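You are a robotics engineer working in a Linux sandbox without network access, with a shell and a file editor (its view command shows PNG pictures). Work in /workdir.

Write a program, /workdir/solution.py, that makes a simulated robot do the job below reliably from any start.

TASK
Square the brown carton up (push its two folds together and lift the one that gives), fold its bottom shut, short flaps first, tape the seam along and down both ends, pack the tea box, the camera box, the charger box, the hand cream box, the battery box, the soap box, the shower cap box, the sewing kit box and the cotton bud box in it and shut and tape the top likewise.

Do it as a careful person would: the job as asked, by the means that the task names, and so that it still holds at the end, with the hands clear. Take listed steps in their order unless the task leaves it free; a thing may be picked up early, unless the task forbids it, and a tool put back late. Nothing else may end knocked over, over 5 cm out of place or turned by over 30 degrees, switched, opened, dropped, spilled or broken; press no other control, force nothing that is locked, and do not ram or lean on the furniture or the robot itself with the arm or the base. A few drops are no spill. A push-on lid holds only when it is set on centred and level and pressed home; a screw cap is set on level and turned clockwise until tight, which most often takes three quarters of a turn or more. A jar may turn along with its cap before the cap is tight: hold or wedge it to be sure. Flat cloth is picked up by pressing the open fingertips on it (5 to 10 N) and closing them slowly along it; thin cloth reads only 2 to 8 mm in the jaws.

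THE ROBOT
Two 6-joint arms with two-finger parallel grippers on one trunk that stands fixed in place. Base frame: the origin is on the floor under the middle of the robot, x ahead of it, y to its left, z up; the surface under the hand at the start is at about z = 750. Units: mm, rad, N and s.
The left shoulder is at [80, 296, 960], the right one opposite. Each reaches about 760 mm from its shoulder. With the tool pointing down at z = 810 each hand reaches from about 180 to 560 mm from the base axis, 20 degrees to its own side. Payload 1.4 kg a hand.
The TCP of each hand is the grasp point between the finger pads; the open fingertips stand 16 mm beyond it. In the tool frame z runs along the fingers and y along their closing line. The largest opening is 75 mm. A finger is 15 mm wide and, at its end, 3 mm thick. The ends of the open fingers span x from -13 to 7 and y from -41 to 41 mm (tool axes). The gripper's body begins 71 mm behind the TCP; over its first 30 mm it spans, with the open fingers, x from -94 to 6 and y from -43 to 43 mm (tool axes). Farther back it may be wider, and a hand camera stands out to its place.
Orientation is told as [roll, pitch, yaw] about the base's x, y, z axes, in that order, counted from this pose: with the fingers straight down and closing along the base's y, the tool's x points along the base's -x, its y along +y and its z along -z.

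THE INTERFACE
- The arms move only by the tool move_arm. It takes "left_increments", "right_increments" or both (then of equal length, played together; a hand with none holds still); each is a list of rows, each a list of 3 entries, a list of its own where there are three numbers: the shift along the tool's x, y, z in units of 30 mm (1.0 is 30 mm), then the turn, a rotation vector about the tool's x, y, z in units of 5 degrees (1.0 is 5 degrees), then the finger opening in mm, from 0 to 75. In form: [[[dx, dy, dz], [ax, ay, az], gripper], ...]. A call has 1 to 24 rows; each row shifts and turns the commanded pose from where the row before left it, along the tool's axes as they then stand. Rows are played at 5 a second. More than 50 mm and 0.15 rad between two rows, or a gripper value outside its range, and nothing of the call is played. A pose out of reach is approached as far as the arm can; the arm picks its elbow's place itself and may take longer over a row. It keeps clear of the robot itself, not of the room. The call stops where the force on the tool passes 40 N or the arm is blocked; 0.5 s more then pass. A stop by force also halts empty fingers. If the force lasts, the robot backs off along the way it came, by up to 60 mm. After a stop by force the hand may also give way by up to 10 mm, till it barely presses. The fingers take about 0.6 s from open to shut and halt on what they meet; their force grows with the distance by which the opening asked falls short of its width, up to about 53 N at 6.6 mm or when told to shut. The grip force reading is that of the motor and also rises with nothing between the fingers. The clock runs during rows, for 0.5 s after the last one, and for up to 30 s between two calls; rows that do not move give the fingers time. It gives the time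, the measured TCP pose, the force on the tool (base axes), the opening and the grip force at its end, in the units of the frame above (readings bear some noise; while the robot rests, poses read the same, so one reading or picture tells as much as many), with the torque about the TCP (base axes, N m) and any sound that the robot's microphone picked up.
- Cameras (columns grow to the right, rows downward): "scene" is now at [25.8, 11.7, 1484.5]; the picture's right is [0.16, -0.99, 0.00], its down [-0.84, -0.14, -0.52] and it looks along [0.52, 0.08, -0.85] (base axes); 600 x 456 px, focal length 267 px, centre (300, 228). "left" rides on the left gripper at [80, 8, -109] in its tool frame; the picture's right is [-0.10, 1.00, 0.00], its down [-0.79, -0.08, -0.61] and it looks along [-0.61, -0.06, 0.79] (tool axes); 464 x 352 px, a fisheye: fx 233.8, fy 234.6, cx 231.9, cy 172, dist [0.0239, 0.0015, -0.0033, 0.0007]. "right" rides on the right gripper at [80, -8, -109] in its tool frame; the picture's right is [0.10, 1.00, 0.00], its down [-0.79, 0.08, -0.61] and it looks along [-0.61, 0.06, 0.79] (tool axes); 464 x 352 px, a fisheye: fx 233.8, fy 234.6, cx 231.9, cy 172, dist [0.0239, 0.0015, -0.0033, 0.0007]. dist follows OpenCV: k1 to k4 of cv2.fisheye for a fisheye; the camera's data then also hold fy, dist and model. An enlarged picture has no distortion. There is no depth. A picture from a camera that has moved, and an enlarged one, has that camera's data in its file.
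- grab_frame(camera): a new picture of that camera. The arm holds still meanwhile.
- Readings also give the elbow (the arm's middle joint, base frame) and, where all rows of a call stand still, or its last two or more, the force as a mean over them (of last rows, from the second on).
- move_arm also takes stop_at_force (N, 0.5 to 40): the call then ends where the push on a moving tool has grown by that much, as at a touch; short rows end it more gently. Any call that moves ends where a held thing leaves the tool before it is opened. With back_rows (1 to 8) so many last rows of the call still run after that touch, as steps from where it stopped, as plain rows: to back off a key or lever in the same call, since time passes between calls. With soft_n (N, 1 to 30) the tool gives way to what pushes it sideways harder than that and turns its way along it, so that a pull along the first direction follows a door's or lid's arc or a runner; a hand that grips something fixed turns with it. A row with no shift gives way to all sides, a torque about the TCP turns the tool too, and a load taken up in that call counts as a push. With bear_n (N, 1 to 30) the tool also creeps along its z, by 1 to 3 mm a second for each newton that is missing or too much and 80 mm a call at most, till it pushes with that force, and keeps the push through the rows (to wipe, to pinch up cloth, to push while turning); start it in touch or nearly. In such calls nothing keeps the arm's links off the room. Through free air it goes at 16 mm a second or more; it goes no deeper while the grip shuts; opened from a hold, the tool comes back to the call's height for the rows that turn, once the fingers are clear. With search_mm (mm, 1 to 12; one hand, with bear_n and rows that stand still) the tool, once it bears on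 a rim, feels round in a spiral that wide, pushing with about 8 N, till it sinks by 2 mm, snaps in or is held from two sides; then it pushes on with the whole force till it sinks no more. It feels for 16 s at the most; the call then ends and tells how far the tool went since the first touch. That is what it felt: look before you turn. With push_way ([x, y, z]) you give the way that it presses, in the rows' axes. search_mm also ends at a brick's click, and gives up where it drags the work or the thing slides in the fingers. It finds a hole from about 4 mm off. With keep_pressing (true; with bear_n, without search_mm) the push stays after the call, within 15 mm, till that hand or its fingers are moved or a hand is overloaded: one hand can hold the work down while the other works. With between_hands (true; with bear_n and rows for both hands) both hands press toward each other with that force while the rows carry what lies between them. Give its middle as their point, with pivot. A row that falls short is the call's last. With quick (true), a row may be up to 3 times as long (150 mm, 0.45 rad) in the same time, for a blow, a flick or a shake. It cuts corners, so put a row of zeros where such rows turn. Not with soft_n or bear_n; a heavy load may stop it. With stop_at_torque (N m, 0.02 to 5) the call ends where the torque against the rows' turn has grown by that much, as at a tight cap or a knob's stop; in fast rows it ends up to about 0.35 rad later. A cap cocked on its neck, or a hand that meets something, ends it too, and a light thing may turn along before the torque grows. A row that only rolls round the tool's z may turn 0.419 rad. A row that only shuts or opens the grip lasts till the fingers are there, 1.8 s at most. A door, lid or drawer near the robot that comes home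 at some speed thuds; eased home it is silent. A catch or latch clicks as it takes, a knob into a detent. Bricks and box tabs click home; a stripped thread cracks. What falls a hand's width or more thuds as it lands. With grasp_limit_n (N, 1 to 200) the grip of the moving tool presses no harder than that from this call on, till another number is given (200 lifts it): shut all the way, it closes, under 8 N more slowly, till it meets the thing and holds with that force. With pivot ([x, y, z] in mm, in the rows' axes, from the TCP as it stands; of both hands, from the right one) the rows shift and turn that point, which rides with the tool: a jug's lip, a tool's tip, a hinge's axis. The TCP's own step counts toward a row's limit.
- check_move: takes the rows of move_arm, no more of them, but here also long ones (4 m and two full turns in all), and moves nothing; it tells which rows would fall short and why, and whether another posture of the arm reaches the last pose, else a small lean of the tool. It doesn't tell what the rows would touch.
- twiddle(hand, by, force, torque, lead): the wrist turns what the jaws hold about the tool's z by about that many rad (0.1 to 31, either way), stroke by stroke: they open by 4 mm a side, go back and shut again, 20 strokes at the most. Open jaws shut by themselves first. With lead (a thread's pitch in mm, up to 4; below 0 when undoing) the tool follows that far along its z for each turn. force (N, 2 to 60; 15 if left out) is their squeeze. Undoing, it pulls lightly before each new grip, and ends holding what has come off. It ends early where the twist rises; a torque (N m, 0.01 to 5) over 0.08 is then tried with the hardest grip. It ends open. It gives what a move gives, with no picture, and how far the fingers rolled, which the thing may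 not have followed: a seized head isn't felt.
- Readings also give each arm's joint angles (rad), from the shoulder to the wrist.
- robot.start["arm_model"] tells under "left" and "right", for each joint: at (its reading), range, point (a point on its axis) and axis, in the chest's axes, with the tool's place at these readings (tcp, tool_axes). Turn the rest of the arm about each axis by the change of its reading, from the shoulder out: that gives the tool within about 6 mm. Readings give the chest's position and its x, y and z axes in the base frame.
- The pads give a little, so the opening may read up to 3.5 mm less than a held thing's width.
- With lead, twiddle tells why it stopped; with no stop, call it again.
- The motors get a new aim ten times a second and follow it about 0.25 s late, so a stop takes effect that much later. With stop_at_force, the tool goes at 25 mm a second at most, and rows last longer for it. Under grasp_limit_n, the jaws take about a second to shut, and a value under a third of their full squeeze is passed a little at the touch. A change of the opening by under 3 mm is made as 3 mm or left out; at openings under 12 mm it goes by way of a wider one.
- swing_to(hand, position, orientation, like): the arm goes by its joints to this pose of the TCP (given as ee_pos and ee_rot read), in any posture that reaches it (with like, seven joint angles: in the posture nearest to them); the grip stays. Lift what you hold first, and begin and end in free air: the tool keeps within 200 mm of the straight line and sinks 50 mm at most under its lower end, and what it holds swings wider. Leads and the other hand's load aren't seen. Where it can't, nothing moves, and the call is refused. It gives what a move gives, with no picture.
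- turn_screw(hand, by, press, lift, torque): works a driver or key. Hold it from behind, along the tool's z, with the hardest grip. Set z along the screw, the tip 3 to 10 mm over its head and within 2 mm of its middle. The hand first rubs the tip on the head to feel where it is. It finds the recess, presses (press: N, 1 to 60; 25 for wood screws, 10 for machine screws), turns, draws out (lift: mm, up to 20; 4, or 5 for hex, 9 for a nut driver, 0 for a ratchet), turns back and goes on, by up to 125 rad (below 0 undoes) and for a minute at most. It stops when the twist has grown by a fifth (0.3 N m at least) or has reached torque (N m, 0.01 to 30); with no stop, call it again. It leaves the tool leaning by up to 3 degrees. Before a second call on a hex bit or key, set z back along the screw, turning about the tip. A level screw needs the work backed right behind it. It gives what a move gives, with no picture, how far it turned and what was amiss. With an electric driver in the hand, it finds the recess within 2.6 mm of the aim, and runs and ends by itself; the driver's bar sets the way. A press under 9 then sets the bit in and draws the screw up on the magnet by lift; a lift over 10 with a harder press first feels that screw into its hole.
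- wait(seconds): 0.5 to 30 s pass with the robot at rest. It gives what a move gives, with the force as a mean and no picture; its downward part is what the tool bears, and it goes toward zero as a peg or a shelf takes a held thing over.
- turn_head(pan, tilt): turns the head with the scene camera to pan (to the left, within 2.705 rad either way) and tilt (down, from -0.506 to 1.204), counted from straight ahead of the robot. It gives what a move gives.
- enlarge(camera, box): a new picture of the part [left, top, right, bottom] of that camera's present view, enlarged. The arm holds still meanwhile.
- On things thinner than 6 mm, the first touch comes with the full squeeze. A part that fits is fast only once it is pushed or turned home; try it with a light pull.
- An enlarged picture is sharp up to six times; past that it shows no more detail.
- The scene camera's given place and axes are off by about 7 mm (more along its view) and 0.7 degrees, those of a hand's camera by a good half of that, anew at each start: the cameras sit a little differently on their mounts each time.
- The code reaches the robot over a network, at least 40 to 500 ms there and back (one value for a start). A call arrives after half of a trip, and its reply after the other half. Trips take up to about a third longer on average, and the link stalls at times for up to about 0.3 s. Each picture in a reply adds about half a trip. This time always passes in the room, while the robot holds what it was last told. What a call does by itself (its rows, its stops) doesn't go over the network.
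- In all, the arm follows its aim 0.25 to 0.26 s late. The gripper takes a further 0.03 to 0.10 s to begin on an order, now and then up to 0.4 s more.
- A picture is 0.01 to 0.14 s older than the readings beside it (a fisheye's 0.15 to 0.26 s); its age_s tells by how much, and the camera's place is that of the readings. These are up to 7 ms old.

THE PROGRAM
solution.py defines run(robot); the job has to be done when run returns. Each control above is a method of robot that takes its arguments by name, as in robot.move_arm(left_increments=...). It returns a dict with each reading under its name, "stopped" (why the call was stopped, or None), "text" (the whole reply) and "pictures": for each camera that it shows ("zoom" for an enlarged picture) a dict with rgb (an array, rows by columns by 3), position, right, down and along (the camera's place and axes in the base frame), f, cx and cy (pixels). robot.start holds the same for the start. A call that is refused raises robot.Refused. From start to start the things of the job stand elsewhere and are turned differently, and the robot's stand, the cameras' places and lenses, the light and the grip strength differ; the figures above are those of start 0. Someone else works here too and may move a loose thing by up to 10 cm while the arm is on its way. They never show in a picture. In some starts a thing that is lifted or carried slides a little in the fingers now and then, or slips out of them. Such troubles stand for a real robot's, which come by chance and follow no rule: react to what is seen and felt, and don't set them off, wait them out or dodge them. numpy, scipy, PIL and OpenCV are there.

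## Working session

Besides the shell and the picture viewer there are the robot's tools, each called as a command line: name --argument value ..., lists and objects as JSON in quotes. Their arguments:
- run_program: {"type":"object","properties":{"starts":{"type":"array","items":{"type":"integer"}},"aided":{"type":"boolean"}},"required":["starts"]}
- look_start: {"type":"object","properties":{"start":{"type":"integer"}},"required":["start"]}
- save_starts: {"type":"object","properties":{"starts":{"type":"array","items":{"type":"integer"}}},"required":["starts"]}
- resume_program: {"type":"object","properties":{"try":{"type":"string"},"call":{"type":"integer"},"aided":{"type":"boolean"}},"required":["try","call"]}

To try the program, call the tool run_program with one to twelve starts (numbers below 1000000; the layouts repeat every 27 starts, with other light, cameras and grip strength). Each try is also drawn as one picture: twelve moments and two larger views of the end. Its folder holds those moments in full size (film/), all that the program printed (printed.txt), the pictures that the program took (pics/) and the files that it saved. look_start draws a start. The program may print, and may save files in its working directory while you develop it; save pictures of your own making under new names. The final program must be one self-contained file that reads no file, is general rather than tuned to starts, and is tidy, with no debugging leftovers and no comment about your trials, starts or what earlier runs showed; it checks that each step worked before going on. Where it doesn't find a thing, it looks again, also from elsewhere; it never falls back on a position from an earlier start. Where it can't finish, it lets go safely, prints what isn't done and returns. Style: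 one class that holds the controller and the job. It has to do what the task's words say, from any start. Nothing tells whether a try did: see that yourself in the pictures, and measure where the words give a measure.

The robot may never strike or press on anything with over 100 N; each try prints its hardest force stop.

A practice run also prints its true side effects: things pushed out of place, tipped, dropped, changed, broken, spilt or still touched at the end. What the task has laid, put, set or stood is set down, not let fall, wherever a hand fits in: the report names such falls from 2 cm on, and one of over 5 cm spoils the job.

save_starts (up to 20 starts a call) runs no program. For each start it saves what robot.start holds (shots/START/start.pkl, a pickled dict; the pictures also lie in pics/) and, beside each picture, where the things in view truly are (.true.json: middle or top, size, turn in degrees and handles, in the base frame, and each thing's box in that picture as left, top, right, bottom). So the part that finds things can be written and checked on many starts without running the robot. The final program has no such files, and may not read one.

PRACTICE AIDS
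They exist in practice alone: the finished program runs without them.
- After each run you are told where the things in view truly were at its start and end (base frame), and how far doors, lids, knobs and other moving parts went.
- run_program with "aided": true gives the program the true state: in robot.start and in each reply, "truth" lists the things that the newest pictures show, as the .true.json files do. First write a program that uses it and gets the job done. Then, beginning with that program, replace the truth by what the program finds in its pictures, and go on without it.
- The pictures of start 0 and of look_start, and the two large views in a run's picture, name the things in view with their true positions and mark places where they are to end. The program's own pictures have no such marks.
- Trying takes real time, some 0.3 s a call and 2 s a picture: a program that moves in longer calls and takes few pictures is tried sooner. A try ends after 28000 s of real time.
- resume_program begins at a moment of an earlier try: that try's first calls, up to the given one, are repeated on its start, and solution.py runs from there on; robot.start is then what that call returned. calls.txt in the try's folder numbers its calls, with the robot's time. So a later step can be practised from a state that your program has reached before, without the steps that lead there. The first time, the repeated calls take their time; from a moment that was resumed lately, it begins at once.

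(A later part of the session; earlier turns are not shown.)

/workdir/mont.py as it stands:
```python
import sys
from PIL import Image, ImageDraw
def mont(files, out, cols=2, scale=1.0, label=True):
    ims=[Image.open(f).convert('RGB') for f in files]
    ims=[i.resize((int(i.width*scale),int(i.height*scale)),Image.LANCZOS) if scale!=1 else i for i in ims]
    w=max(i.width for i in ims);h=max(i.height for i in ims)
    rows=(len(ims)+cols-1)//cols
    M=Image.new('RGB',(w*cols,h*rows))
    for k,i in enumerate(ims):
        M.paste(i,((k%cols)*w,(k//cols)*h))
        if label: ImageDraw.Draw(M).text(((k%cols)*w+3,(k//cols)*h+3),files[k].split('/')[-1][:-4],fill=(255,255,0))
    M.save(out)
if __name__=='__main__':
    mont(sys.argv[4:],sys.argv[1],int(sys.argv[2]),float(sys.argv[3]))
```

View /workdir/tmp/a.png

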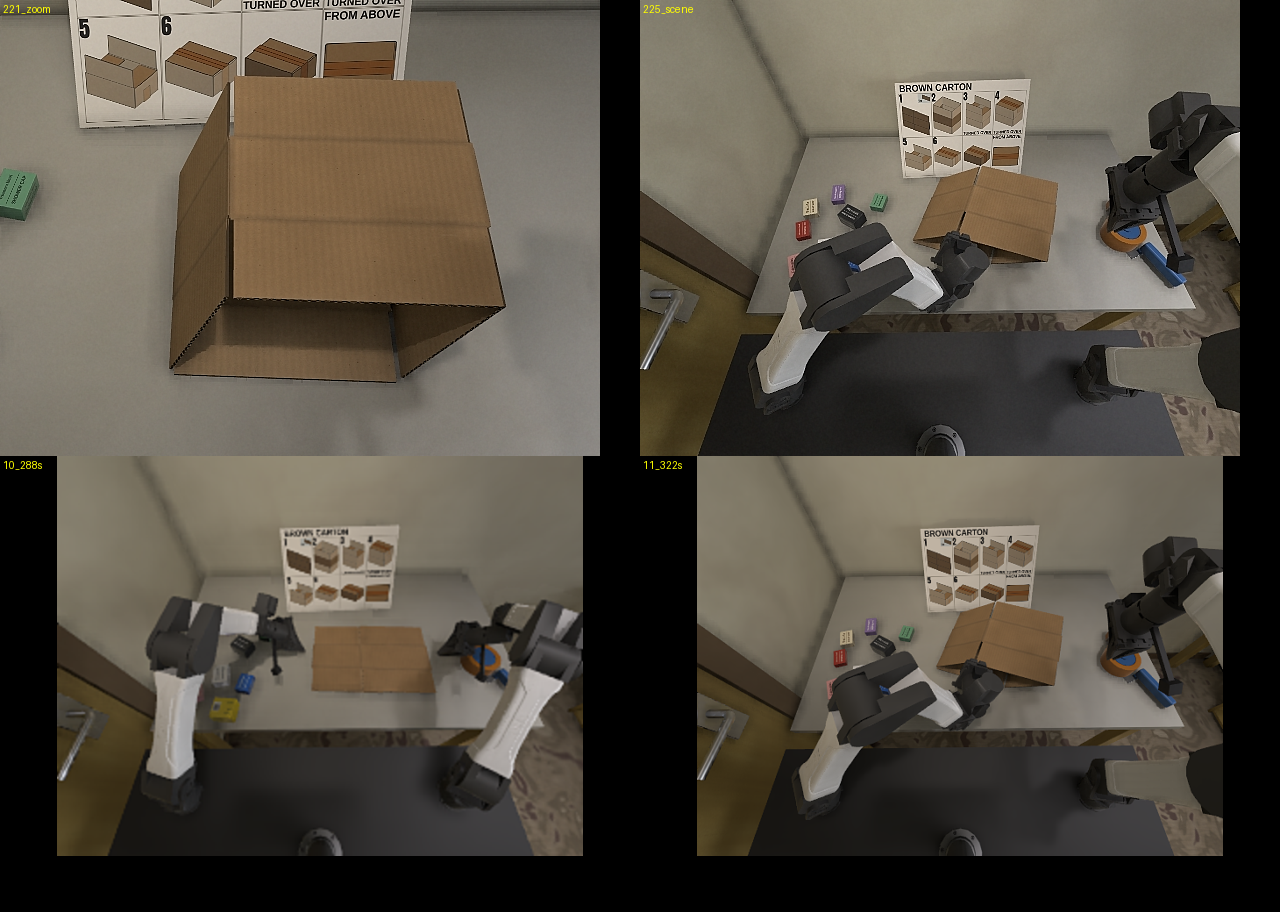

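```bash
cd /workdir && for s in 7 9 8 3; do echo == $s; sed -n '/^--ck.* splayed /,/^--ck.* packed/p' runs/113_start$s/log.txt | grep -v "^  File\|^    .*[(~^]\|^Traceback\|err pick \[.\?[0-5]\. \+.\?[0-5]\. \+.\?[0-6]\.\]\| carton " | sed 's/ sc=.*true=/ t=/; s/ l grasp//; s/ tilt=0//' | grep -v "  in:" | cut -c1-120;  grep "  in:" runs/113_start$s/log.txt | tail -1; done
```

```text
== 7
--ck 322 splayed t 606.7
331 tea c=6 pitch=89 at=[351. 464. 773.] d=[ 3. -4.  1.],1 t=[ 9. -5.  1.],0 tilt=90
    err pick [2. 0. 7.] op 74.6
l tip=[-42.  26. -44.] err=[-0. -1.  7.] op=61.1 
350 camer c=15 pitch=75 at=[374. 330. 772.] d=[ 3. -2.  1.],2 t=[ 9. -4.  2.],1
    err put [7. 4. 4.] op 65.6
367 camer c=0 pitch=89 at=[322. 476. 772.] d=[3. 5. 1.],0 t=[ 8. -4.  1.],1
380 camer c=0 pitch=89 at=[323. 483. 772.] d=[ 3. -4.  1.],1 t=[ 9. -6.  2.],1
    err pick [6. 2. 5.] op 72.0
l tip=[-36. -30. -48.] err=[ 4. -1.  9.] op=49.3 
RuntimeError: cannot get at the charger box
  in: | tea  -57,31,23 y1 t90 | came -50,-42,23 y1 t0
== 9
--ck 335 splayed t 578.8
344 tea c=0 pitch=89 at=[450. 444. 773.] d=[-1.  1.  1.],-0 t=[-5. -0.  1.],0 tilt=90
    err pick [2. 1. 7.] op 74.9
357 tea c=0 pitch=89 at=[450. 443. 773.] d=[-1.  1.  1.],0 t=[-5. -1.  1.],0 tilt=90
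370 tea c=0 pitch=89 at=[450. 443. 773.] d=[-2.  2.  0.],1 t=[-5. -0.  0.],0 tilt=90
383 tea c=10 pitch=75 at=[450. 443. 773.] d=[-1.  2.  2.],0 t=[-5.  0.  2.],-0 tilt=90
399 tea c=0 pitch=89 at=[450. 444. 773.] d=[1. 3. 0.],1 t=[-5.  0.  0.],-0 tilt=90
l tip=[-42.  25. -49.] err=[-4. -3.  9.] op=60.3 
420 camer c=0 pitch=89 at=[318. 305. 773.] d=[-1.  1. -1.],-0 t=[-5. -1. -0.],-1
    err pick [7. 0. 6.] op 70.5
l tip=[-41. -37. -51.] err=[-4. -2.  7.] op=48.9 
442 charg c=0 pitch=89 at=[481. 355. 767.] d=[-3.  1.  2.],0 t=[-8. -1.  2.],0
    err pick [3. 1. 8.] op 69.9
454 charg c=0 pitch=89 at=[481. 355. 767.] d=[-1.  1.  4.],-0 t=[-6. -1.  4.],-0
l tip=[-45. -40. -21.] err=[-2. -1.  8.] op=47.1 
473 hand  c=11 pitch=87 at=[327. 448. 768.] d=[-1. -1.  3.],-1 t=[-6. -2.  3.],-1
    err pick [4. 2. 8.] op 59.0
486 hand  c=0 pitch=75 at=[327. 448. 768.] d=[-1.  1.  2.],-1 t=[-6. -0.  2.],-1
    err pick [-7. -5.  2.] op 56.9
    err pick [-8. -5.  1.] op 35.1
    err put [5. 3. 3.] op 35.1
502 hand  c=6 pitch=87 at=[322. 444. 768.] d=[5. 1. 3.],0 t=[-7. -1.  3.],-1
    err pick [-6. -3.  5.] op 58.0
    err pick [-6. -4.  4.] op 34.8
l tip=[-49.  24. -10.] err=[-3. -4.  6.] op=34.8 
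525 batte c=11 pitch=80 at=[545. 476. 764.] d=[2. 2. 1.],0 t=[-3. -1.  1.],-1
    err pick [-7. -2. -4.] op 44.7
l tip=[ 21.  39. -78.] err=[2. 1. 3.] op=44.7 
546 soap c=2 pitch=58 at=[408. 245. 762.] d=[-3. -1.  2.],-0 t=[-8. -3.  2.],0
559 soap c=2 pitch=80 at=[530. 476. 762.] d=[-2.  1.  4.],0 t=[-6. -2.  4.],-0
RuntimeError: cannot get at the soap box
  in: | tea  -60,37,23 y-3 t90 | came -59,-36,23 y2 t0 | char -54,-33,62 y0 t0 | hand -55,34,64 y-1 t0 | batt 28,43,14 y0 t6
== 8
--ck 373 splayed t 677.9
382 tea c=0 pitch=89 at=[381. 261. 773.] d=[-2.  1. -2.],-0 t=[-4.  1. -2.],-0 tilt=90
l tip=[-41.  27. -55.] err=[-0. -2.  2.] op=60.8 
402 camer c=4 pitch=66 at=[597. 294. 773.] d=[ 0.  1. -4.],-1 t=[-1.  0. -3.],-1
    err put [ 6. -1.  6.] op 49.4
416 camer c=0 pitch=89 at=[354. 270. 772.] d=[ 5. -2. -3.],-7 t=[-5.  1. -3.],0
TEXT 430 the left forearm leant on something, up to 7 N
l tip=[-34. -28. -51.] err=[ 7.  7. 12.] op=49.0 
TEXT 431 the left forearm leant on something, up to 6 N
438 charg c=0 pitch=89 at=[504. 351. 767.] d=[-3.  1. -1.],-0 t=[-4.  0. -1.],-1
l tip=[-40. -39. -23.] err=[-1. -2.  2.] op=47.1 
456 hand  c=2 pitch=75 at=[362. 400. 768.] d=[-6.  2.  2.],2 t=[-8.  2.  2.],2
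    err pick [9. 6. 2.] op 35.0
471 hand  c=0 pitch=89 at=[354. 286. 768.] d=[ 2.  2. -1.],-0 t=[-5.  1. -1.],-0
l tip=[-44.  32. -23.] err=[-5.  0.  2.] op=35.0 
492 batte c=15 pitch=80 at=[426. 351. 764.] d=[-2.  2. -3.],1 t=[-3.  2. -3.],-1
l tip=[ 27.  35. -73.] err=[-2. -2.  4.] op=44.8 
512 soap c=8 pitch=58 at=[486. 228. 762.] d=[-4.  2. -2.],1 t=[-5. -0. -2.],0
    err put [ 1. -1.  4.] op 43.7
526 soap c=0 pitch=80 at=[354. 414. 762.] d=[-1. -1.  1.],14 t=[-7.  5.  1.],0
529 soap c=0 pitch=80 at=[353. 413. 762.] d=[0. 1. 0.],-1 t=[-7.  5.  0.],-0
    err pick [13. -6. 17.] op 64.2
RuntimeError: cannot find the shower cap box
  in: | tea  -61,40,23 y0 t90 | came -46,-32,23 y0 t0 | char -56,-33,62 y1 t0 | hand -61,38,64 y-2 t0 | batt 23,44,13 y0 t5
== 3
--ck 387 splayed t 718.4
396 tea c=5 pitch=89 at=[510. 282. 773.] d=[2. 3. 4.],-0 t=[ 6. -1.  4.],0 tilt=90
l tip=[-44.  29. -60.] err=[-2. -1.  1.] op=60.5 
412 camer c=0 pitch=89 at=[469. 371. 773.] d=[1. 3. 1.],-1 t=[ 4. -1.  1.],-1
l tip=[-40. -38. -54.] err=[ 1. -5.  9.] op=49.3 
430 charg c=0 pitch=89 at=[421. 255. 767.] d=[1. 1. 3.],-2 t=[ 4. -2.  3.],-1
l tip=[-43. -37. -22.] err=[1. 1. 6.] op=47.6 
448 hand  c=2 pitch=58 at=[339. 241. 768.] d=[ 1.  0. -1.],-0 t=[ 5. -2. -1.],1
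    err put [3. 0. 2.] op 35.0
463 hand  c=0 pitch=89 at=[466. 373. 768.] d=[-2.  2.  5.],-0 t=[ 5. -2.  5.],-0
l tip=[-43.  32. -24.] err=[-2. -2.  1.] op=35.0 
481 batte c=11 pitch=76 at=[595. 277. 764.] d=[4. 1. 1.],-1 t=[ 7. -3.  1.],-0
l tip=[ 24.  37. -74.] err=[-2. -1.  4.] op=44.5 
500 soap c=0 pitch=80 at=[336. 364. 762.] d=[0. 3. 1.],-0 t=[5. 0. 1.],-1
l tip=[ 35. -33. -72.] err=[7. 6. 6.] op=43.9 
520 showe c=6 pitch=76 at=[575. 193. 762.] d=[3. 1. 1.],-2 t=[ 6. -4.  1.],-1
l tip=[ 28.  34. -49.] err=[-2. -2.  3.] op=41.1 
539 sewin c=2 pitch=80 at=[573. 378. 760.] d=[4. 4. 0.],-0 t=[ 7. -1.  0.],-1
l tip=[ 31. -35. -52.] err=[3. 3. 7.] op=38.8 
559 cotto c=3 pitch=52 at=[665. 322. 761.] d=[ 7.  1. -0.],-0 t=[10. -4. -0.],-1
    err put [ 5.  2. 15.] op 39.4
574 cotto c=6 pitch=80 at=[578. 373. 761.] d=[-0.  2.  3.],-0 t=[ 8. -3.  3.],-0
l tip=[ 29. -35. -33.] err=[2. 2. 5.] op=38.8 
--ck 595 packed t 1075.7
  in: | tea  -60,27,23 y0 t90 | came -49,-48,23 y1 t0 | char -49,-39,62 y2 t0 | hand -56,27,64 y-1 t0 | batt 26,34,14 y1 t6 | soap 39,-37,12 y3 t0 | show 23,27,39 y0 t6 | sewi 34,-35,34 y1 t0 | cott 33,-36,55 y0 t0
```

```bash
cd /workdir && sed -n '/^--ck.* packed /,$p' runs/113_start3/log.txt | grep -v "^  File\|^    .*[(~^]\|^Traceback" | sed 's/ [a-zB]b9[0-9]//g' | cut -c1-130; python3 mont.py tmp/a.png 2 1 $(ls runs/113_start3/pics/*zoom.png | tail -9 | sed -n '1p;3p;6p;9p')
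```

```text
--ck 595 packed t 1075.7
596 pinch_sho L -188,-15,90 e-3,-1,-1 F2,4,2 o55 R 178,-16,95 e-1,-2,0 F-2,-3,0 o55
597 settle L -187,-16,90 e-2,-2,-1 F0,2,1 o55
598 settle L -185,-15,90 e0,-1,0 F-1,-2,-3 o55
599 pinch_sho L -149,17,41 e2,1,-1 F-3,-3,0 o2 R 149,13,41 e1,-3,-3 F1,-2,1 o3
600 pinch_sho L -122,12,49 e-1,-4,-2 F1,-1,0 o3 R 123,13,49 e2,-3,-2 F3,-6,-3 o3
601 carry L -18,92,53 e-5,-6,2 F0,1,3 o3 R 229,121,50 e0,-3,-1 F0,-1,0 o3
602 carton 503 -129 7 90 0 0 4 -3 S q=0.79 err=[ 3. -6.] 0.3 sh-2
--ck 602 moved t 1090.7
603 crease_sh L -117,-26,109 e3,-4,1 F-2,1,-4 o39
604 rise L -125,-23,174 e-5,0,-3 F5,6,2 o39
605 park L -493,-129,175 e-4,0,-1 F1,3,3 o39
606 crease R 99,16,44 e-1,-1,-2 F-1,5,0 o3
607 crease R 73,-29,101 e-1,-3,-1 F2,-3,-2 o39
608 rise R 74,-29,175 e-1,-4,-2 F1,-3,-3 o39
609 park R 184,-216,177 e-2,-4,1 F0,4,4 o39
610 carton 505 -120 7 90 3 7 0 -2 S q=0.87 err=[ 1. -1.] 1.4 sh-2 rt8
611 crease_sh R -116,-18,107 e-1,-3,-3 F-4,5,2 o60
612 settle R -116,-15,113 e-1,0,2 F3,-2,-2 o60
613 crease_sh R -120,17,53 e1,1,2 F1,0,-2 o2
614 crease R -99,15,49 e0,-1,2 F2,-6,-2 o2
615 crease R -73,-26,105 e0,1,3 F-3,4,1 o39
616 rise R -73,-29,174 e1,-2,-2 F1,-2,-4 o39
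617 park R 194,-219,179 e-1,-4,2 F-2,4,2 o39
618 carton 501 -119 8 90 13 8 2 -4 S q=0.86 err=[-2. -2.] 2.1 sh-2 rt7
--ck 618 creased2 t 1126.7
  621 right mid=502,-116,802 y6 phi270 r0 sh88 lt7 rt107
  624 left mid=502,-116,802 y6 phi270 r-0 sh88 lt74 rt73
  628 left mid=502,-116,802 y6 phi270 r-0 sh88 lt87
--ck 629 short2 t 1143.8
630 carton 502 -119 7 90 93 85 1 -6 S q=0.89 err=[-1. -3.] 1.7 sh-2 lt87
  634 back 43 mid=498,-118,802 y9 phi270 r-0 sh88 ft40 lt89
  637 back 76 mid=498,-116,802 y10 phi270 r0 sh88 ft74 lt89
  641 R on mid=498,-116,802 y10 phi270 r-0 sh88 ft80 lt90 rt89
  643 released mid=498,-116,802 y9 phi270 r0 sh88 ft79 lt90 rt89
  645 back flat mid=498,-116,802 y9 phi270 r0 sh88 ft90 lt90 rt90
648 carton 501 -121 9 90 90 90 0 91 S q=0.84 err=[ 2. -5.] -0.3 sh-2 ft90 rt90
  650 front mid=499,-116,802 y9 phi270 r0 sh88 Bt73 ft90 lt90 rt90
RuntimeError: the left hand cannot reach [365. -71. 867.]
```

View /workdir/tmp/a.png

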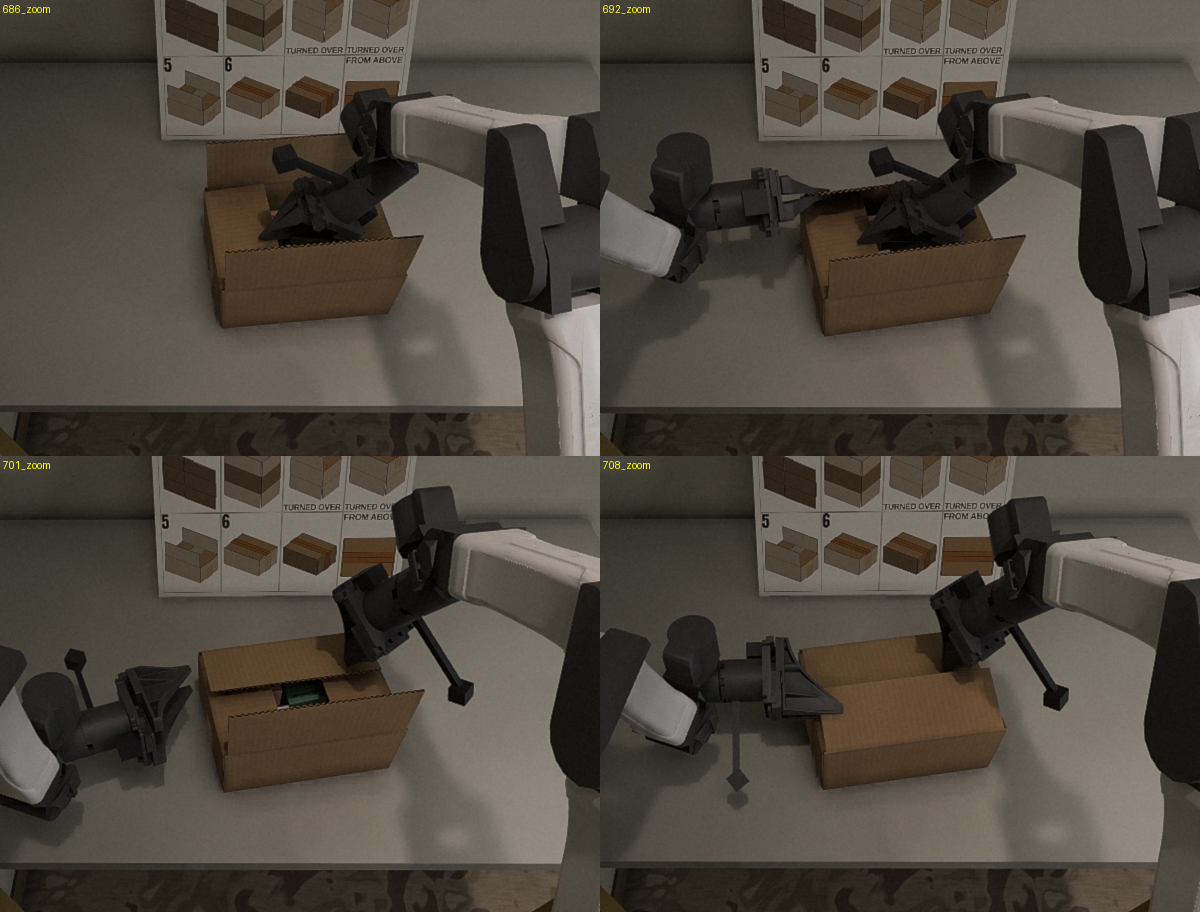

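```bash
cd /workdir; ls; wc -l src/*; cat src/a_head.py; cat src/b_motion.py
```

```text
dev
dr.sh
dry.py
last.sh
lg.sh
mont.py
pics
runs
shots
show.sh
solution.py
src
start0
tmp
  201 src/a_head.py
  173 src/a_vision.py
  107 src/a_wcarton.py
   43 src/a_xgun.py
  203 src/b_motion.py
  185 src/c_look.py
  513 src/d_job.py
  252 src/e_boxes.py
  107 src/f_pack.py
 1784 total
"""Square up a flat carton, tape its bottom, pack nine boxes in it and tape its top."""
import re
from collections import Counter, namedtuple
from itertools import product

import cv2
import numpy as np
from scipy.optimize import least_squares
from scipy.spatial.transform import Rotation

LEFT, RIGHT = HANDS = ('left', 'right')
SIDE = {LEFT: 1, RIGHT: -1}
X, Y, Z = np.eye(3)
ZERO = np.zeros(3)
DOWN = np.diag([-1.0, 1, -1])

# The arms: link lengths, joint ranges, joint stiffness (N mm per rad), frictional lag and play (rad).
UPPER, FORE, CRANK = 264.0, np.hypot(245, 60), np.arctan2(60, 245)
LOW = np.array([-2.58, -1.536, 0.035, -1.536, 0.035, -2.059])
HIGH = np.array([3.02, 2.059, 3.054, 1.536, 3.107, 2.059])
STIFFNESS = np.array([80, 80, 80, 10, 10, 10]) * 1000.0
LAG = np.radians([0.25, 0.66, 0.6, 0.55, 0.45, 0.43])
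PLAY = np.radians([0.21, 0.09, 0.02, 0.09, 0.22, 0.11])
TIP = np.array([0, 0, 17.0])
ROLLER = np.array([187.0, 33, 0])
FINGERTIPS = np.array([[4.2, -39.6, 17], [4.2, 39.6, 17]])
TABLE = 750.0
FLOOR = 757.0
GUN_GRIP = 780.0
LIFT = 58.0
RANGE = 0.987  # A box's edges are found a little inside it, and so it seems too far.

# The boxes in packing order: length, width and height as they lie.
BOXES = {'tea': (66, 62, 46), 'camera': (66, 50, 45), 'charger': (64, 48, 34), 'hand cream': (68, 36, 36),
         'battery': (60, 45, 28), 'soap': (62, 44, 24), 'shower cap': (56, 42, 24), 'sewing kit': (60, 40, 20),
         'cotton bud': (68, 40, 22)}

# Where each box goes, along and across the carton; those with the same place are stacked.
SLOTS = {'tea': (-52, 35), 'camera': (-52, -42), 'charger': (-52, -42), 'hand cream': (-52, 35), 'battery': (34, 40),
         'soap': (34, -40), 'shower cap': (34, 40), 'sewing kit': (34, -40), 'cotton bud': (34, -40)}

# Tints against the table's: the logarithms of red over green, blue over green, and green.
TINTS = {'tea': (0.07, -1.1, 0.25), 'camera': (-0.03, 0.08, -0.95), 'charger': (-0.02, 0.07, 0.41),
         'hand cream': (0.25, 0.06, 0.07), 'battery': (-0.44, 0.59, -0.44), 'soap': (0.03, -0.07, 0.33),
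         'shower cap': (-0.33, -0.14, 0.02), 'sewing kit': (0.82, -0.11, -0.77), 'cotton bud': (0.13, 0.36, -0.26)}

Block = namedtuple('Block', 'centre yaw half')
View = namedtuple('View', 'position axes focal middle dist soft sharp clear')
Fit = namedtuple('Fit', 'explained quality stance x')
Grasp = namedtuple('Grasp', 'cost hand name p R opening width nearest')

# Where the carton stands for closing its bottom, for being turned over, for packing and for closing its top.
BOTTOM_PLACE, TURNING_PLACE = (np.array([462, -115, TABLE]), 11), (np.array([448, -74, TABLE]), -8)
PACKING_PLACE, TOP_PLACE = (np.array([410, -22, TABLE]), 2), (np.array([505, -130, TABLE]), 7)
OPEN_CARTON = Block(PACKING_PLACE[0] + 25 * Y, PACKING_PLACE[1], np.array([94, 153, 195]))


def vec(*parts):
    return np.array(parts, float)


def unit(v):
    return v / np.linalg.norm(v, axis=-1, keepdims=True)


def norm(v):
    return np.linalg.norm(v, axis=-1)


def sin(degrees):
    return np.sin(np.radians(degrees))


def cos(degrees):
    return np.cos(np.radians(degrees))


def heading(degrees):
    return np.stack([cos(degrees), sin(degrees), 0.0 * degrees], -1)


def bearing(v):
    return np.degrees(np.arctan2(v[1], v[0]))


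def wrap(degrees, period=360):
    return (degrees + period / 2) % period - period / 2


def turn(axis, degrees):
    cross = np.cross(np.eye(3), axis)
    return np.eye(3) + np.multiply.outer(sin(degrees), cross) + np.multiply.outer(1 - cos(degrees), cross @ cross)


def rotvec(R):
    return Rotation.from_matrix(R).as_rotvec()


def spin(degrees):
    return Rotation.from_rotvec(degrees, degrees=True).as_matrix()


def tool_axes(fingers, camera):
    """Tool axes from the way the fingers point and the side that the hand camera is on."""
    z = unit(fingers)
    x = unit(camera - z * (z * camera).sum(-1, keepdims=True))
    return np.stack([x, np.cross(z, x), z], -1)


def arm_base(hand):
    return vec(60.2, 300 * SIDE[hand], 960.1)


def forward(hand, q):
    """Joint angles to TCP and tool axes."""
    q = np.moveaxis(np.asarray(q, float), -1, 0)
    side = SIDE[hand]
    swing, fore, pitch = -side * q[0], q[1] + q[2] - CRANK, q[1] + q[2] + q[3] - np.pi / 2
    out = 20 + UPPER * np.sin(q[1]) + FORE * np.sin(fore) + 74 * np.cos(pitch)
    up = UPPER * np.cos(q[1]) + FORE * np.cos(fore) - 74 * np.sin(pitch)
    wrist = turn(Z, np.degrees(swing)) @ turn(Y, np.degrees(pitch)) @ turn(Z, side * (np.degrees(q[4]) - 90))
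    R = wrist @ np.c_[-Z, Y, X] @ turn(Z, -side * np.degrees(q[5]))
    centre = arm_base(hand) + np.stack([out * np.cos(swing), out * np.sin(swing), up], -1)
    return centre + R @ vec(44, 0, 166.3), R


def inverse(hand, p, R):
    """TCP and tool axes to joint angles, with the margin to the nearest limit (below 0: out of reach)."""
    side = SIDE[hand]
    w = p - R @ vec(44, 0, 166.3) - arm_base(hand)
    swing = np.arctan2(w[..., 1], w[..., 0])
    c, s = np.cos(swing), np.sin(swing)
    (xr, xt, xz), (zr, zt, zz) = [(a[..., 0] * c + a[..., 1] * s, a[..., 1] * c - a[..., 0] * s, a[..., 2])
                                  for a in (R[..., 0], R[..., 2])]
    yaw, pitch = np.arcsin(np.clip(zt, -1, 1)), np.arctan2(-zz, zr)
    roll = np.arctan2(xt * np.cos(yaw) - (xr * np.cos(pitch) - xz * np.sin(pitch)) * np.sin(yaw),
                      -xr * np.sin(pitch) - xz * np.cos(pitch))
    out = np.hypot(w[..., 0], w[..., 1]) - 20 - 74 * np.cos(pitch)
    up = w[..., 2] + 74 * np.sin(pitch)
    span = np.hypot(out, up)
    bend = np.arccos(np.clip((span ** 2 - UPPER ** 2 - FORE ** 2) / (2 * UPPER * FORE), -1, 1))
    shoulder = np.arctan2(out, up) - np.arctan2(FORE * np.sin(bend), UPPER + FORE * np.cos(bend))
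    wrist = (pitch - shoulder - bend - CRANK + 1.5 * np.pi) % (2 * np.pi) - np.pi
    q = np.stack([-side * swing, shoulder, bend + CRANK, wrist, np.pi / 2 + side * yaw, -side * roll], -1)
    return q, np.minimum(np.minimum(q - LOW, HIGH - q).min(-1), (UPPER + FORE - span) / 100)


def give(hand, q, force, point):
    """How far the soft joints must be sent beyond q for the tool to exert a force at a point of it."""
    p, R = forward(hand, q[:, None] + np.r_[np.zeros((1, 6)), np.eye(6)] * 1e-4)
    at = p + R @ point
    return ((at[:, 1:] - at[:, :1]) * force[..., None, :]).sum(-1) / 1e-4 / STIFFNESS


_STEPS = np.arange(-72, 73, 6.0)
LEANS = np.stack(np.meshgrid(_STEPS, _STEPS, _STEPS), -1).reshape(-1, 3)
LEANS = LEANS[norm(LEANS) < 75]
LEAN_AXES = spin(LEANS)


def within_reach(hand, points, R, cost=(1, 1, 1), margin=0.06):
    """R, turned as little as lets the fingertips reach all the points (cost weighs the tool's axes)."""
    points = np.reshape(points, (-1, 1, 3))
    if inverse(hand, points[:, 0] - R @ TIP, np.broadcast_to(R, (len(points), 3, 3)))[1].min() >= margin:
        return R
    options = R @ LEAN_AXES
    room = inverse(hand, points - options @ TIP, options[None])[1].min(0)
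    return options[np.argmin(norm(LEANS * cost) + 2000 * np.maximum(margin - room, 0))]


def grid(*axes):
    """Every combination of the values, one row each."""
    return np.stack(np.meshgrid(*axes, indexing='ij'), -1).reshape(-1, len(axes)).astype(float)


def hand_parts(opening):
    """Points on the outside of a hand in its tool frame: the two fingers, the body with the wrist, the camera."""
    depth, share = grid((0, 12, 24, 38, 52, 68), (0, 0.5, 1)).T
    finger = np.c_[6 - (11 + 1.35 * depth) * share, opening / 2 + 3 + depth * (0.33 - 0.18 * share), 17 - depth]
    body = np.r_[grid((-97, -45, 6), (-43, 0, 43), (-60,)), grid((-125, -68, -12, 45), (-45, 45), (-150, -215))]
    return finger, finger * (1, -1, 1), body, grid((72, 104), (-22, 22), (-134, -102))


def gap(block, points):
    """How far points are from an upright cuboid (below 0: inside it)."""
    beyond = np.abs((points - block.centre) @ turn(Z, block.yaw)) - block.half
    return norm(np.maximum(beyond, 0)) + np.minimum(beyond.max(-1), 0)


def way(p=None, R=None, grip=None, force=ZERO):
    """A waypoint of the TCP; None keeps what was. force is what the tool is to exert there."""
    return p, R, grip, force


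def tip_way(p, R, grip=None, force=ZERO):
    return p - R @ TIP, R, grip, force


def loose_way(hand, p, R, grip=None):
    """A waypoint in free air: the tool may lean about its fingertips to get there."""
    return tip_way(p + R @ TIP, within_reach(hand, p + R @ TIP, R), grip)
class Packer:
    """The controller and the job. A step that cannot be done raises RuntimeError."""

    def __init__(self, robot):
        self.robot = robot
        self.reading = robot.start
        self.sounds, self.boxes, self.fixtures, self.tried, self.stacks = [], {}, {}, Counter(), Counter()
        self.gun, self.gun_home, self.upright, self.headroom, self.astray = None, None, False, 1025, set()
        self.offset = {hand: np.zeros(6) for hand in HANDS}
        self.mount = {camera: np.zeros(6) for camera in (*HANDS, 'scene')}
        self.trim = {hand: np.zeros(6) for hand in HANDS}
        self.felt = {hand: np.zeros(6) for hand in HANDS}
        self.drift = {hand: np.zeros(6) for hand in HANDS}
        self.contact = {hand: TIP for hand in HANDS}
        self.load = {hand: (0.0, ZERO) for hand in HANDS}
        self.sent = {hand: self.read_pose(hand) for hand in HANDS}
        self.want = {hand: way(*self.pose(hand), min(75.0, self.opening(hand))) for hand in HANDS}

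    # ---------------------------------------------------------------- readings

    def call(self, control, **arguments):
        reply = getattr(self.robot, control)(**arguments)
        if 'left_ee_pos' in reply:
            self.reading = reply
        self.sounds += [line for line in reply['text'].split('\n') if line.startswith('heard')]
        return reply

    def read_pose(self, hand):
        R = Rotation.from_euler('xyz', self.reading[hand + '_ee_rot']).as_matrix() @ DOWN
        return vec(*self.reading[hand + '_ee_pos']), R

    def joints(self, hand):
        return inverse(hand, *self.read_pose(hand))[0] + self.offset[hand] + self.felt[hand] - PLAY * self.drift[hand]

    def pose(self, hand):
        return forward(hand, self.joints(hand))

    def opening(self, hand):
        return self.reading[hand + '_opening']

    # ---------------------------------------------------------------- motion

    def filled(self, hand, path):
        ways = [self.want[hand]]
        for step in path if isinstance(path, list) else [path]:
            ways.append(tuple(old if new is None else new for old, new in zip(ways[-1], step)))
        return ways

    def move(self, step=30, by_joints=False, fragile=False, pressing=False, **paths):
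        """Takes the hands through their waypoints together."""
        ways = {hand: self.filled(hand, path) for hand, path in paths.items()}
        rows = {hand: [] for hand in ways}
        for i in range(1, max(map(len, ways.values()))):
            legs = {hand: (w[min(i - 1, len(w) - 1)], w[min(i, len(w) - 1)]) for hand, w in ways.items()}
            count = 1
            for hand, (a, b) in legs.items():
                p, R = forward(hand, self.leg(hand, a, b, 16, by_joints))
                angle = norm(rotvec(R[1:] @ R[:-1].transpose(0, 2, 1))).max()
                count = max(count, 16 * norm(np.diff(p, axis=0)).max() / step, 16 * angle / min(0.13, step / 130),
                            norm(b[3] - a[3]) / 4, 4 * (abs(b[2] - a[2]) > 2))
            count = int(np.ceil(count - 0.01))
            for hand, (a, b) in legs.items():
                q = self.leg(hand, a, b, count, by_joints)
                rows[hand] += [(q[k], b[2], a[3] + (b[3] - a[3]) * k / count) for k in range(1, count + 1)]
        self.play(rows, fragile, pressing)

    def swing(self, step=42, **paths):
        """A longer move through free air, after which what was learnt at the last place no longer holds."""
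        for hand in paths:
            self.trim[hand], self.felt[hand] = np.zeros((2, 6))
        self.move(step, by_joints=True, **paths)
        for hand in self.astray & set(paths):
            self.astray.remove(hand)
            self.restate(hand)

    def restate(self, hand):
        """Gives a hand its commanded pose outright, which is known only roughly after a call that ended early."""
        p, R = self.sent[hand]
        try:
            self.call('swing_to', hand=hand, position=p.tolist(), like=self.reading[hand + '_joint angles'],
                      orientation=Rotation.from_matrix(R @ DOWN).as_euler('xyz').tolist())
        except self.robot.Refused:
            self.astray.add(hand)

    @staticmethod
    def leg(hand, a, b, count, by_joints):
        share = np.linspace(0, 1, count + 1)[:, None]
        if by_joints:
            q, margin = inverse(hand, np.array([a[0], b[0]]), np.array([a[1], b[1]]))
            q = q[0] + share * (q[1] - q[0])
        else:
            R = a[1] @ Rotation.from_rotvec(share * rotvec(a[1].T @ b[1])).as_matrix()
            q, margin = inverse(hand, a[0] + share * (b[0] - a[0]), R)
        if margin[1:].min() < min(margin[0], 0) - 0.06:
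            raise RuntimeError(f'the {hand} hand cannot reach {np.round(b[0])}')
        return np.clip(q, LOW, HIGH)

    def aims(self, hand, rows):
        """The poses to command for rows of (joints, grip, force), allowing for softness and friction."""
        q = np.array([row[0] for row in rows])
        weight, centre = self.load[hand]
        extra = give(hand, q, np.array([row[2] for row in rows]), self.contact[hand])
        extra += give(hand, q, weight * Z, centre) + self.trim[hand] - self.offset[hand] - self.felt[hand]
        last = inverse(hand, *self.want[hand][:2])[0]
        for i, now in enumerate(q):
            self.drift[hand] = np.clip(self.drift[hand] + (now - last) / 0.003, -1, 1)
            extra[i] += (LAG + PLAY) * self.drift[hand]
            last = now
        return list(zip(*forward(hand, np.clip(q + extra, LOW + 0.003, HIGH - 0.003))))

    def play(self, rows, fragile, pressing):
        """Sends rows to the arms. A lost grip ends it only if fragile, a jolt only if not pressing."""
        total = len(next(iter(rows.values())))
        done = stops = 0
        while done < total:
            part = {hand: rows[hand][done:done + 20] for hand in rows}
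            aims = {hand: self.aims(hand, part[hand]) for hand in part}
            steps, source = self.increments(aims, part)
            for first in range(0, len(source), 24):
                reply = self.call('move_arm', **{hand + '_increments': steps[hand][first:first + 24] for hand in part})
                short = re.findall(r'(left|right) hand out of reach.*?row (\d+).*?short by ([\d.]+) mm', reply['text'])
                halt = re.search(r'row (\d+)', reply['stopped'] or '')
                row = int(halt[1]) if halt else int(short[0][1]) if short else 24
                last = source[min(first + row, len(source)) - 1]
                if short or reply['stopped']:
                    break
            for hand in part:
                q, grip, force = part[hand][last]
                self.want[hand] = (*forward(hand, q), grip, force)
                self.sent[hand] = aims[hand][last]
            done += last + 1
            if reply['stopped']:
                stops += 1
                self.astray.update(HANDS)
                self.sent = {hand: self.read_pose(hand) for hand in HANDS}
                harmless = not fragile if 'left the tool' in reply['stopped'] else pressing and 'force' in reply['stopped']
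                if stops > 3 or not harmless:
                    self.halt(reply['stopped'].split(';')[0])
                for hand in HANDS:
                    rows.setdefault(hand, [(inverse(hand, *self.want[hand][:2])[0], *self.want[hand][2:])] * total)
                done -= 1
            elif short:
                for hand, _, _ in short:
                    self.astray.add(hand)
                    extra = inverse(hand, *self.sent[hand])[0] - part[hand][last][0]
                    self.sent[hand] = forward(hand, self.joints(hand) + extra)
                if max(float(gap) for _, _, gap in short) > 25:
                    self.halt('a hand could not get there')

    def halt(self, reason):
        for hand in HANDS:
            self.want[hand] = way(*self.pose(hand), self.want[hand][2])
        raise RuntimeError(reason)

    def increments(self, aims, rows):
        """Commanded poses as rows of move_arm, split where too long, and the pose that each row leads to."""
        steps, source, last = {hand: [] for hand in aims}, [], dict(self.sent)
        for i in range(len(next(iter(aims.values())))):
            gaps = {hand: (aims[hand][i][0] - last[hand][0], rotvec(last[hand][1].T @ aims[hand][i][1]))
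                    for hand in aims}
            count = int(max(max(norm(shift) / 49, norm(twist) / 0.148) for shift, twist in gaps.values())) + 1
            source += [i] * count
            for hand, (shift, twist) in gaps.items():
                for k in range(count):
                    R = last[hand][1] @ Rotation.from_rotvec(twist * k / count).as_matrix()
                    steps[hand].append([(R.T @ shift / count / 30).tolist(),
                                        (np.degrees(twist) / count / 5).tolist(), float(rows[hand][i][1])])
                last[hand] = aims[hand][i]
        return steps, source

    def miss(self, hand):
        """From where the hand's working point is to where it is wanted."""
        (p, R), (q, Q) = self.pose(hand), self.want[hand][:2]
        return q - p + (Q - R) @ self.contact[hand]

    def settle(self, *hands, tolerance=2.5):
        """Trims the commands of hands in free air until they read where they are wanted."""
        for _ in range(3):
            off = [hand for hand in hands if norm(self.miss(hand)) > tolerance]
            if not off:
                return
            for hand in off:
                miss = inverse(hand, *self.want[hand][:2])[0] - self.joints(hand)
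                sent = inverse(hand, *self.sent[hand])[0]
                self.trim[hand] = np.clip(self.trim[hand] + np.clip(0.9 * miss, LOW - sent, HIGH - sent), -0.1, 0.1)
            self.move(**dict.fromkeys(off, way()))

    def feel(self, hand, normal, limit=15):
        """Corrects a hand's readings by the face that it presses on, which is where the hand is wanted."""
        p, R = self.pose(hand)
        shift = normal * np.clip(self.miss(hand) @ normal, -limit, limit)
        self.felt[hand] = self.felt[hand] + inverse(hand, p + shift, R)[0] - inverse(hand, p, R)[0]

    def shifted(self, hand, shift, grip=None):
        return way(self.want[hand][0] + shift, None, grip)

    def withdrawn(self, hand, distance):
        p, R = self.want[hand][:2]
        return loose_way(hand, p - distance * R[:, 2], R)

    def relax(self):
        """Takes the strain out of both arms: they are to stay where they are."""
        self.move(**{hand: way(*self.pose(hand)) for hand in HANDS})
```

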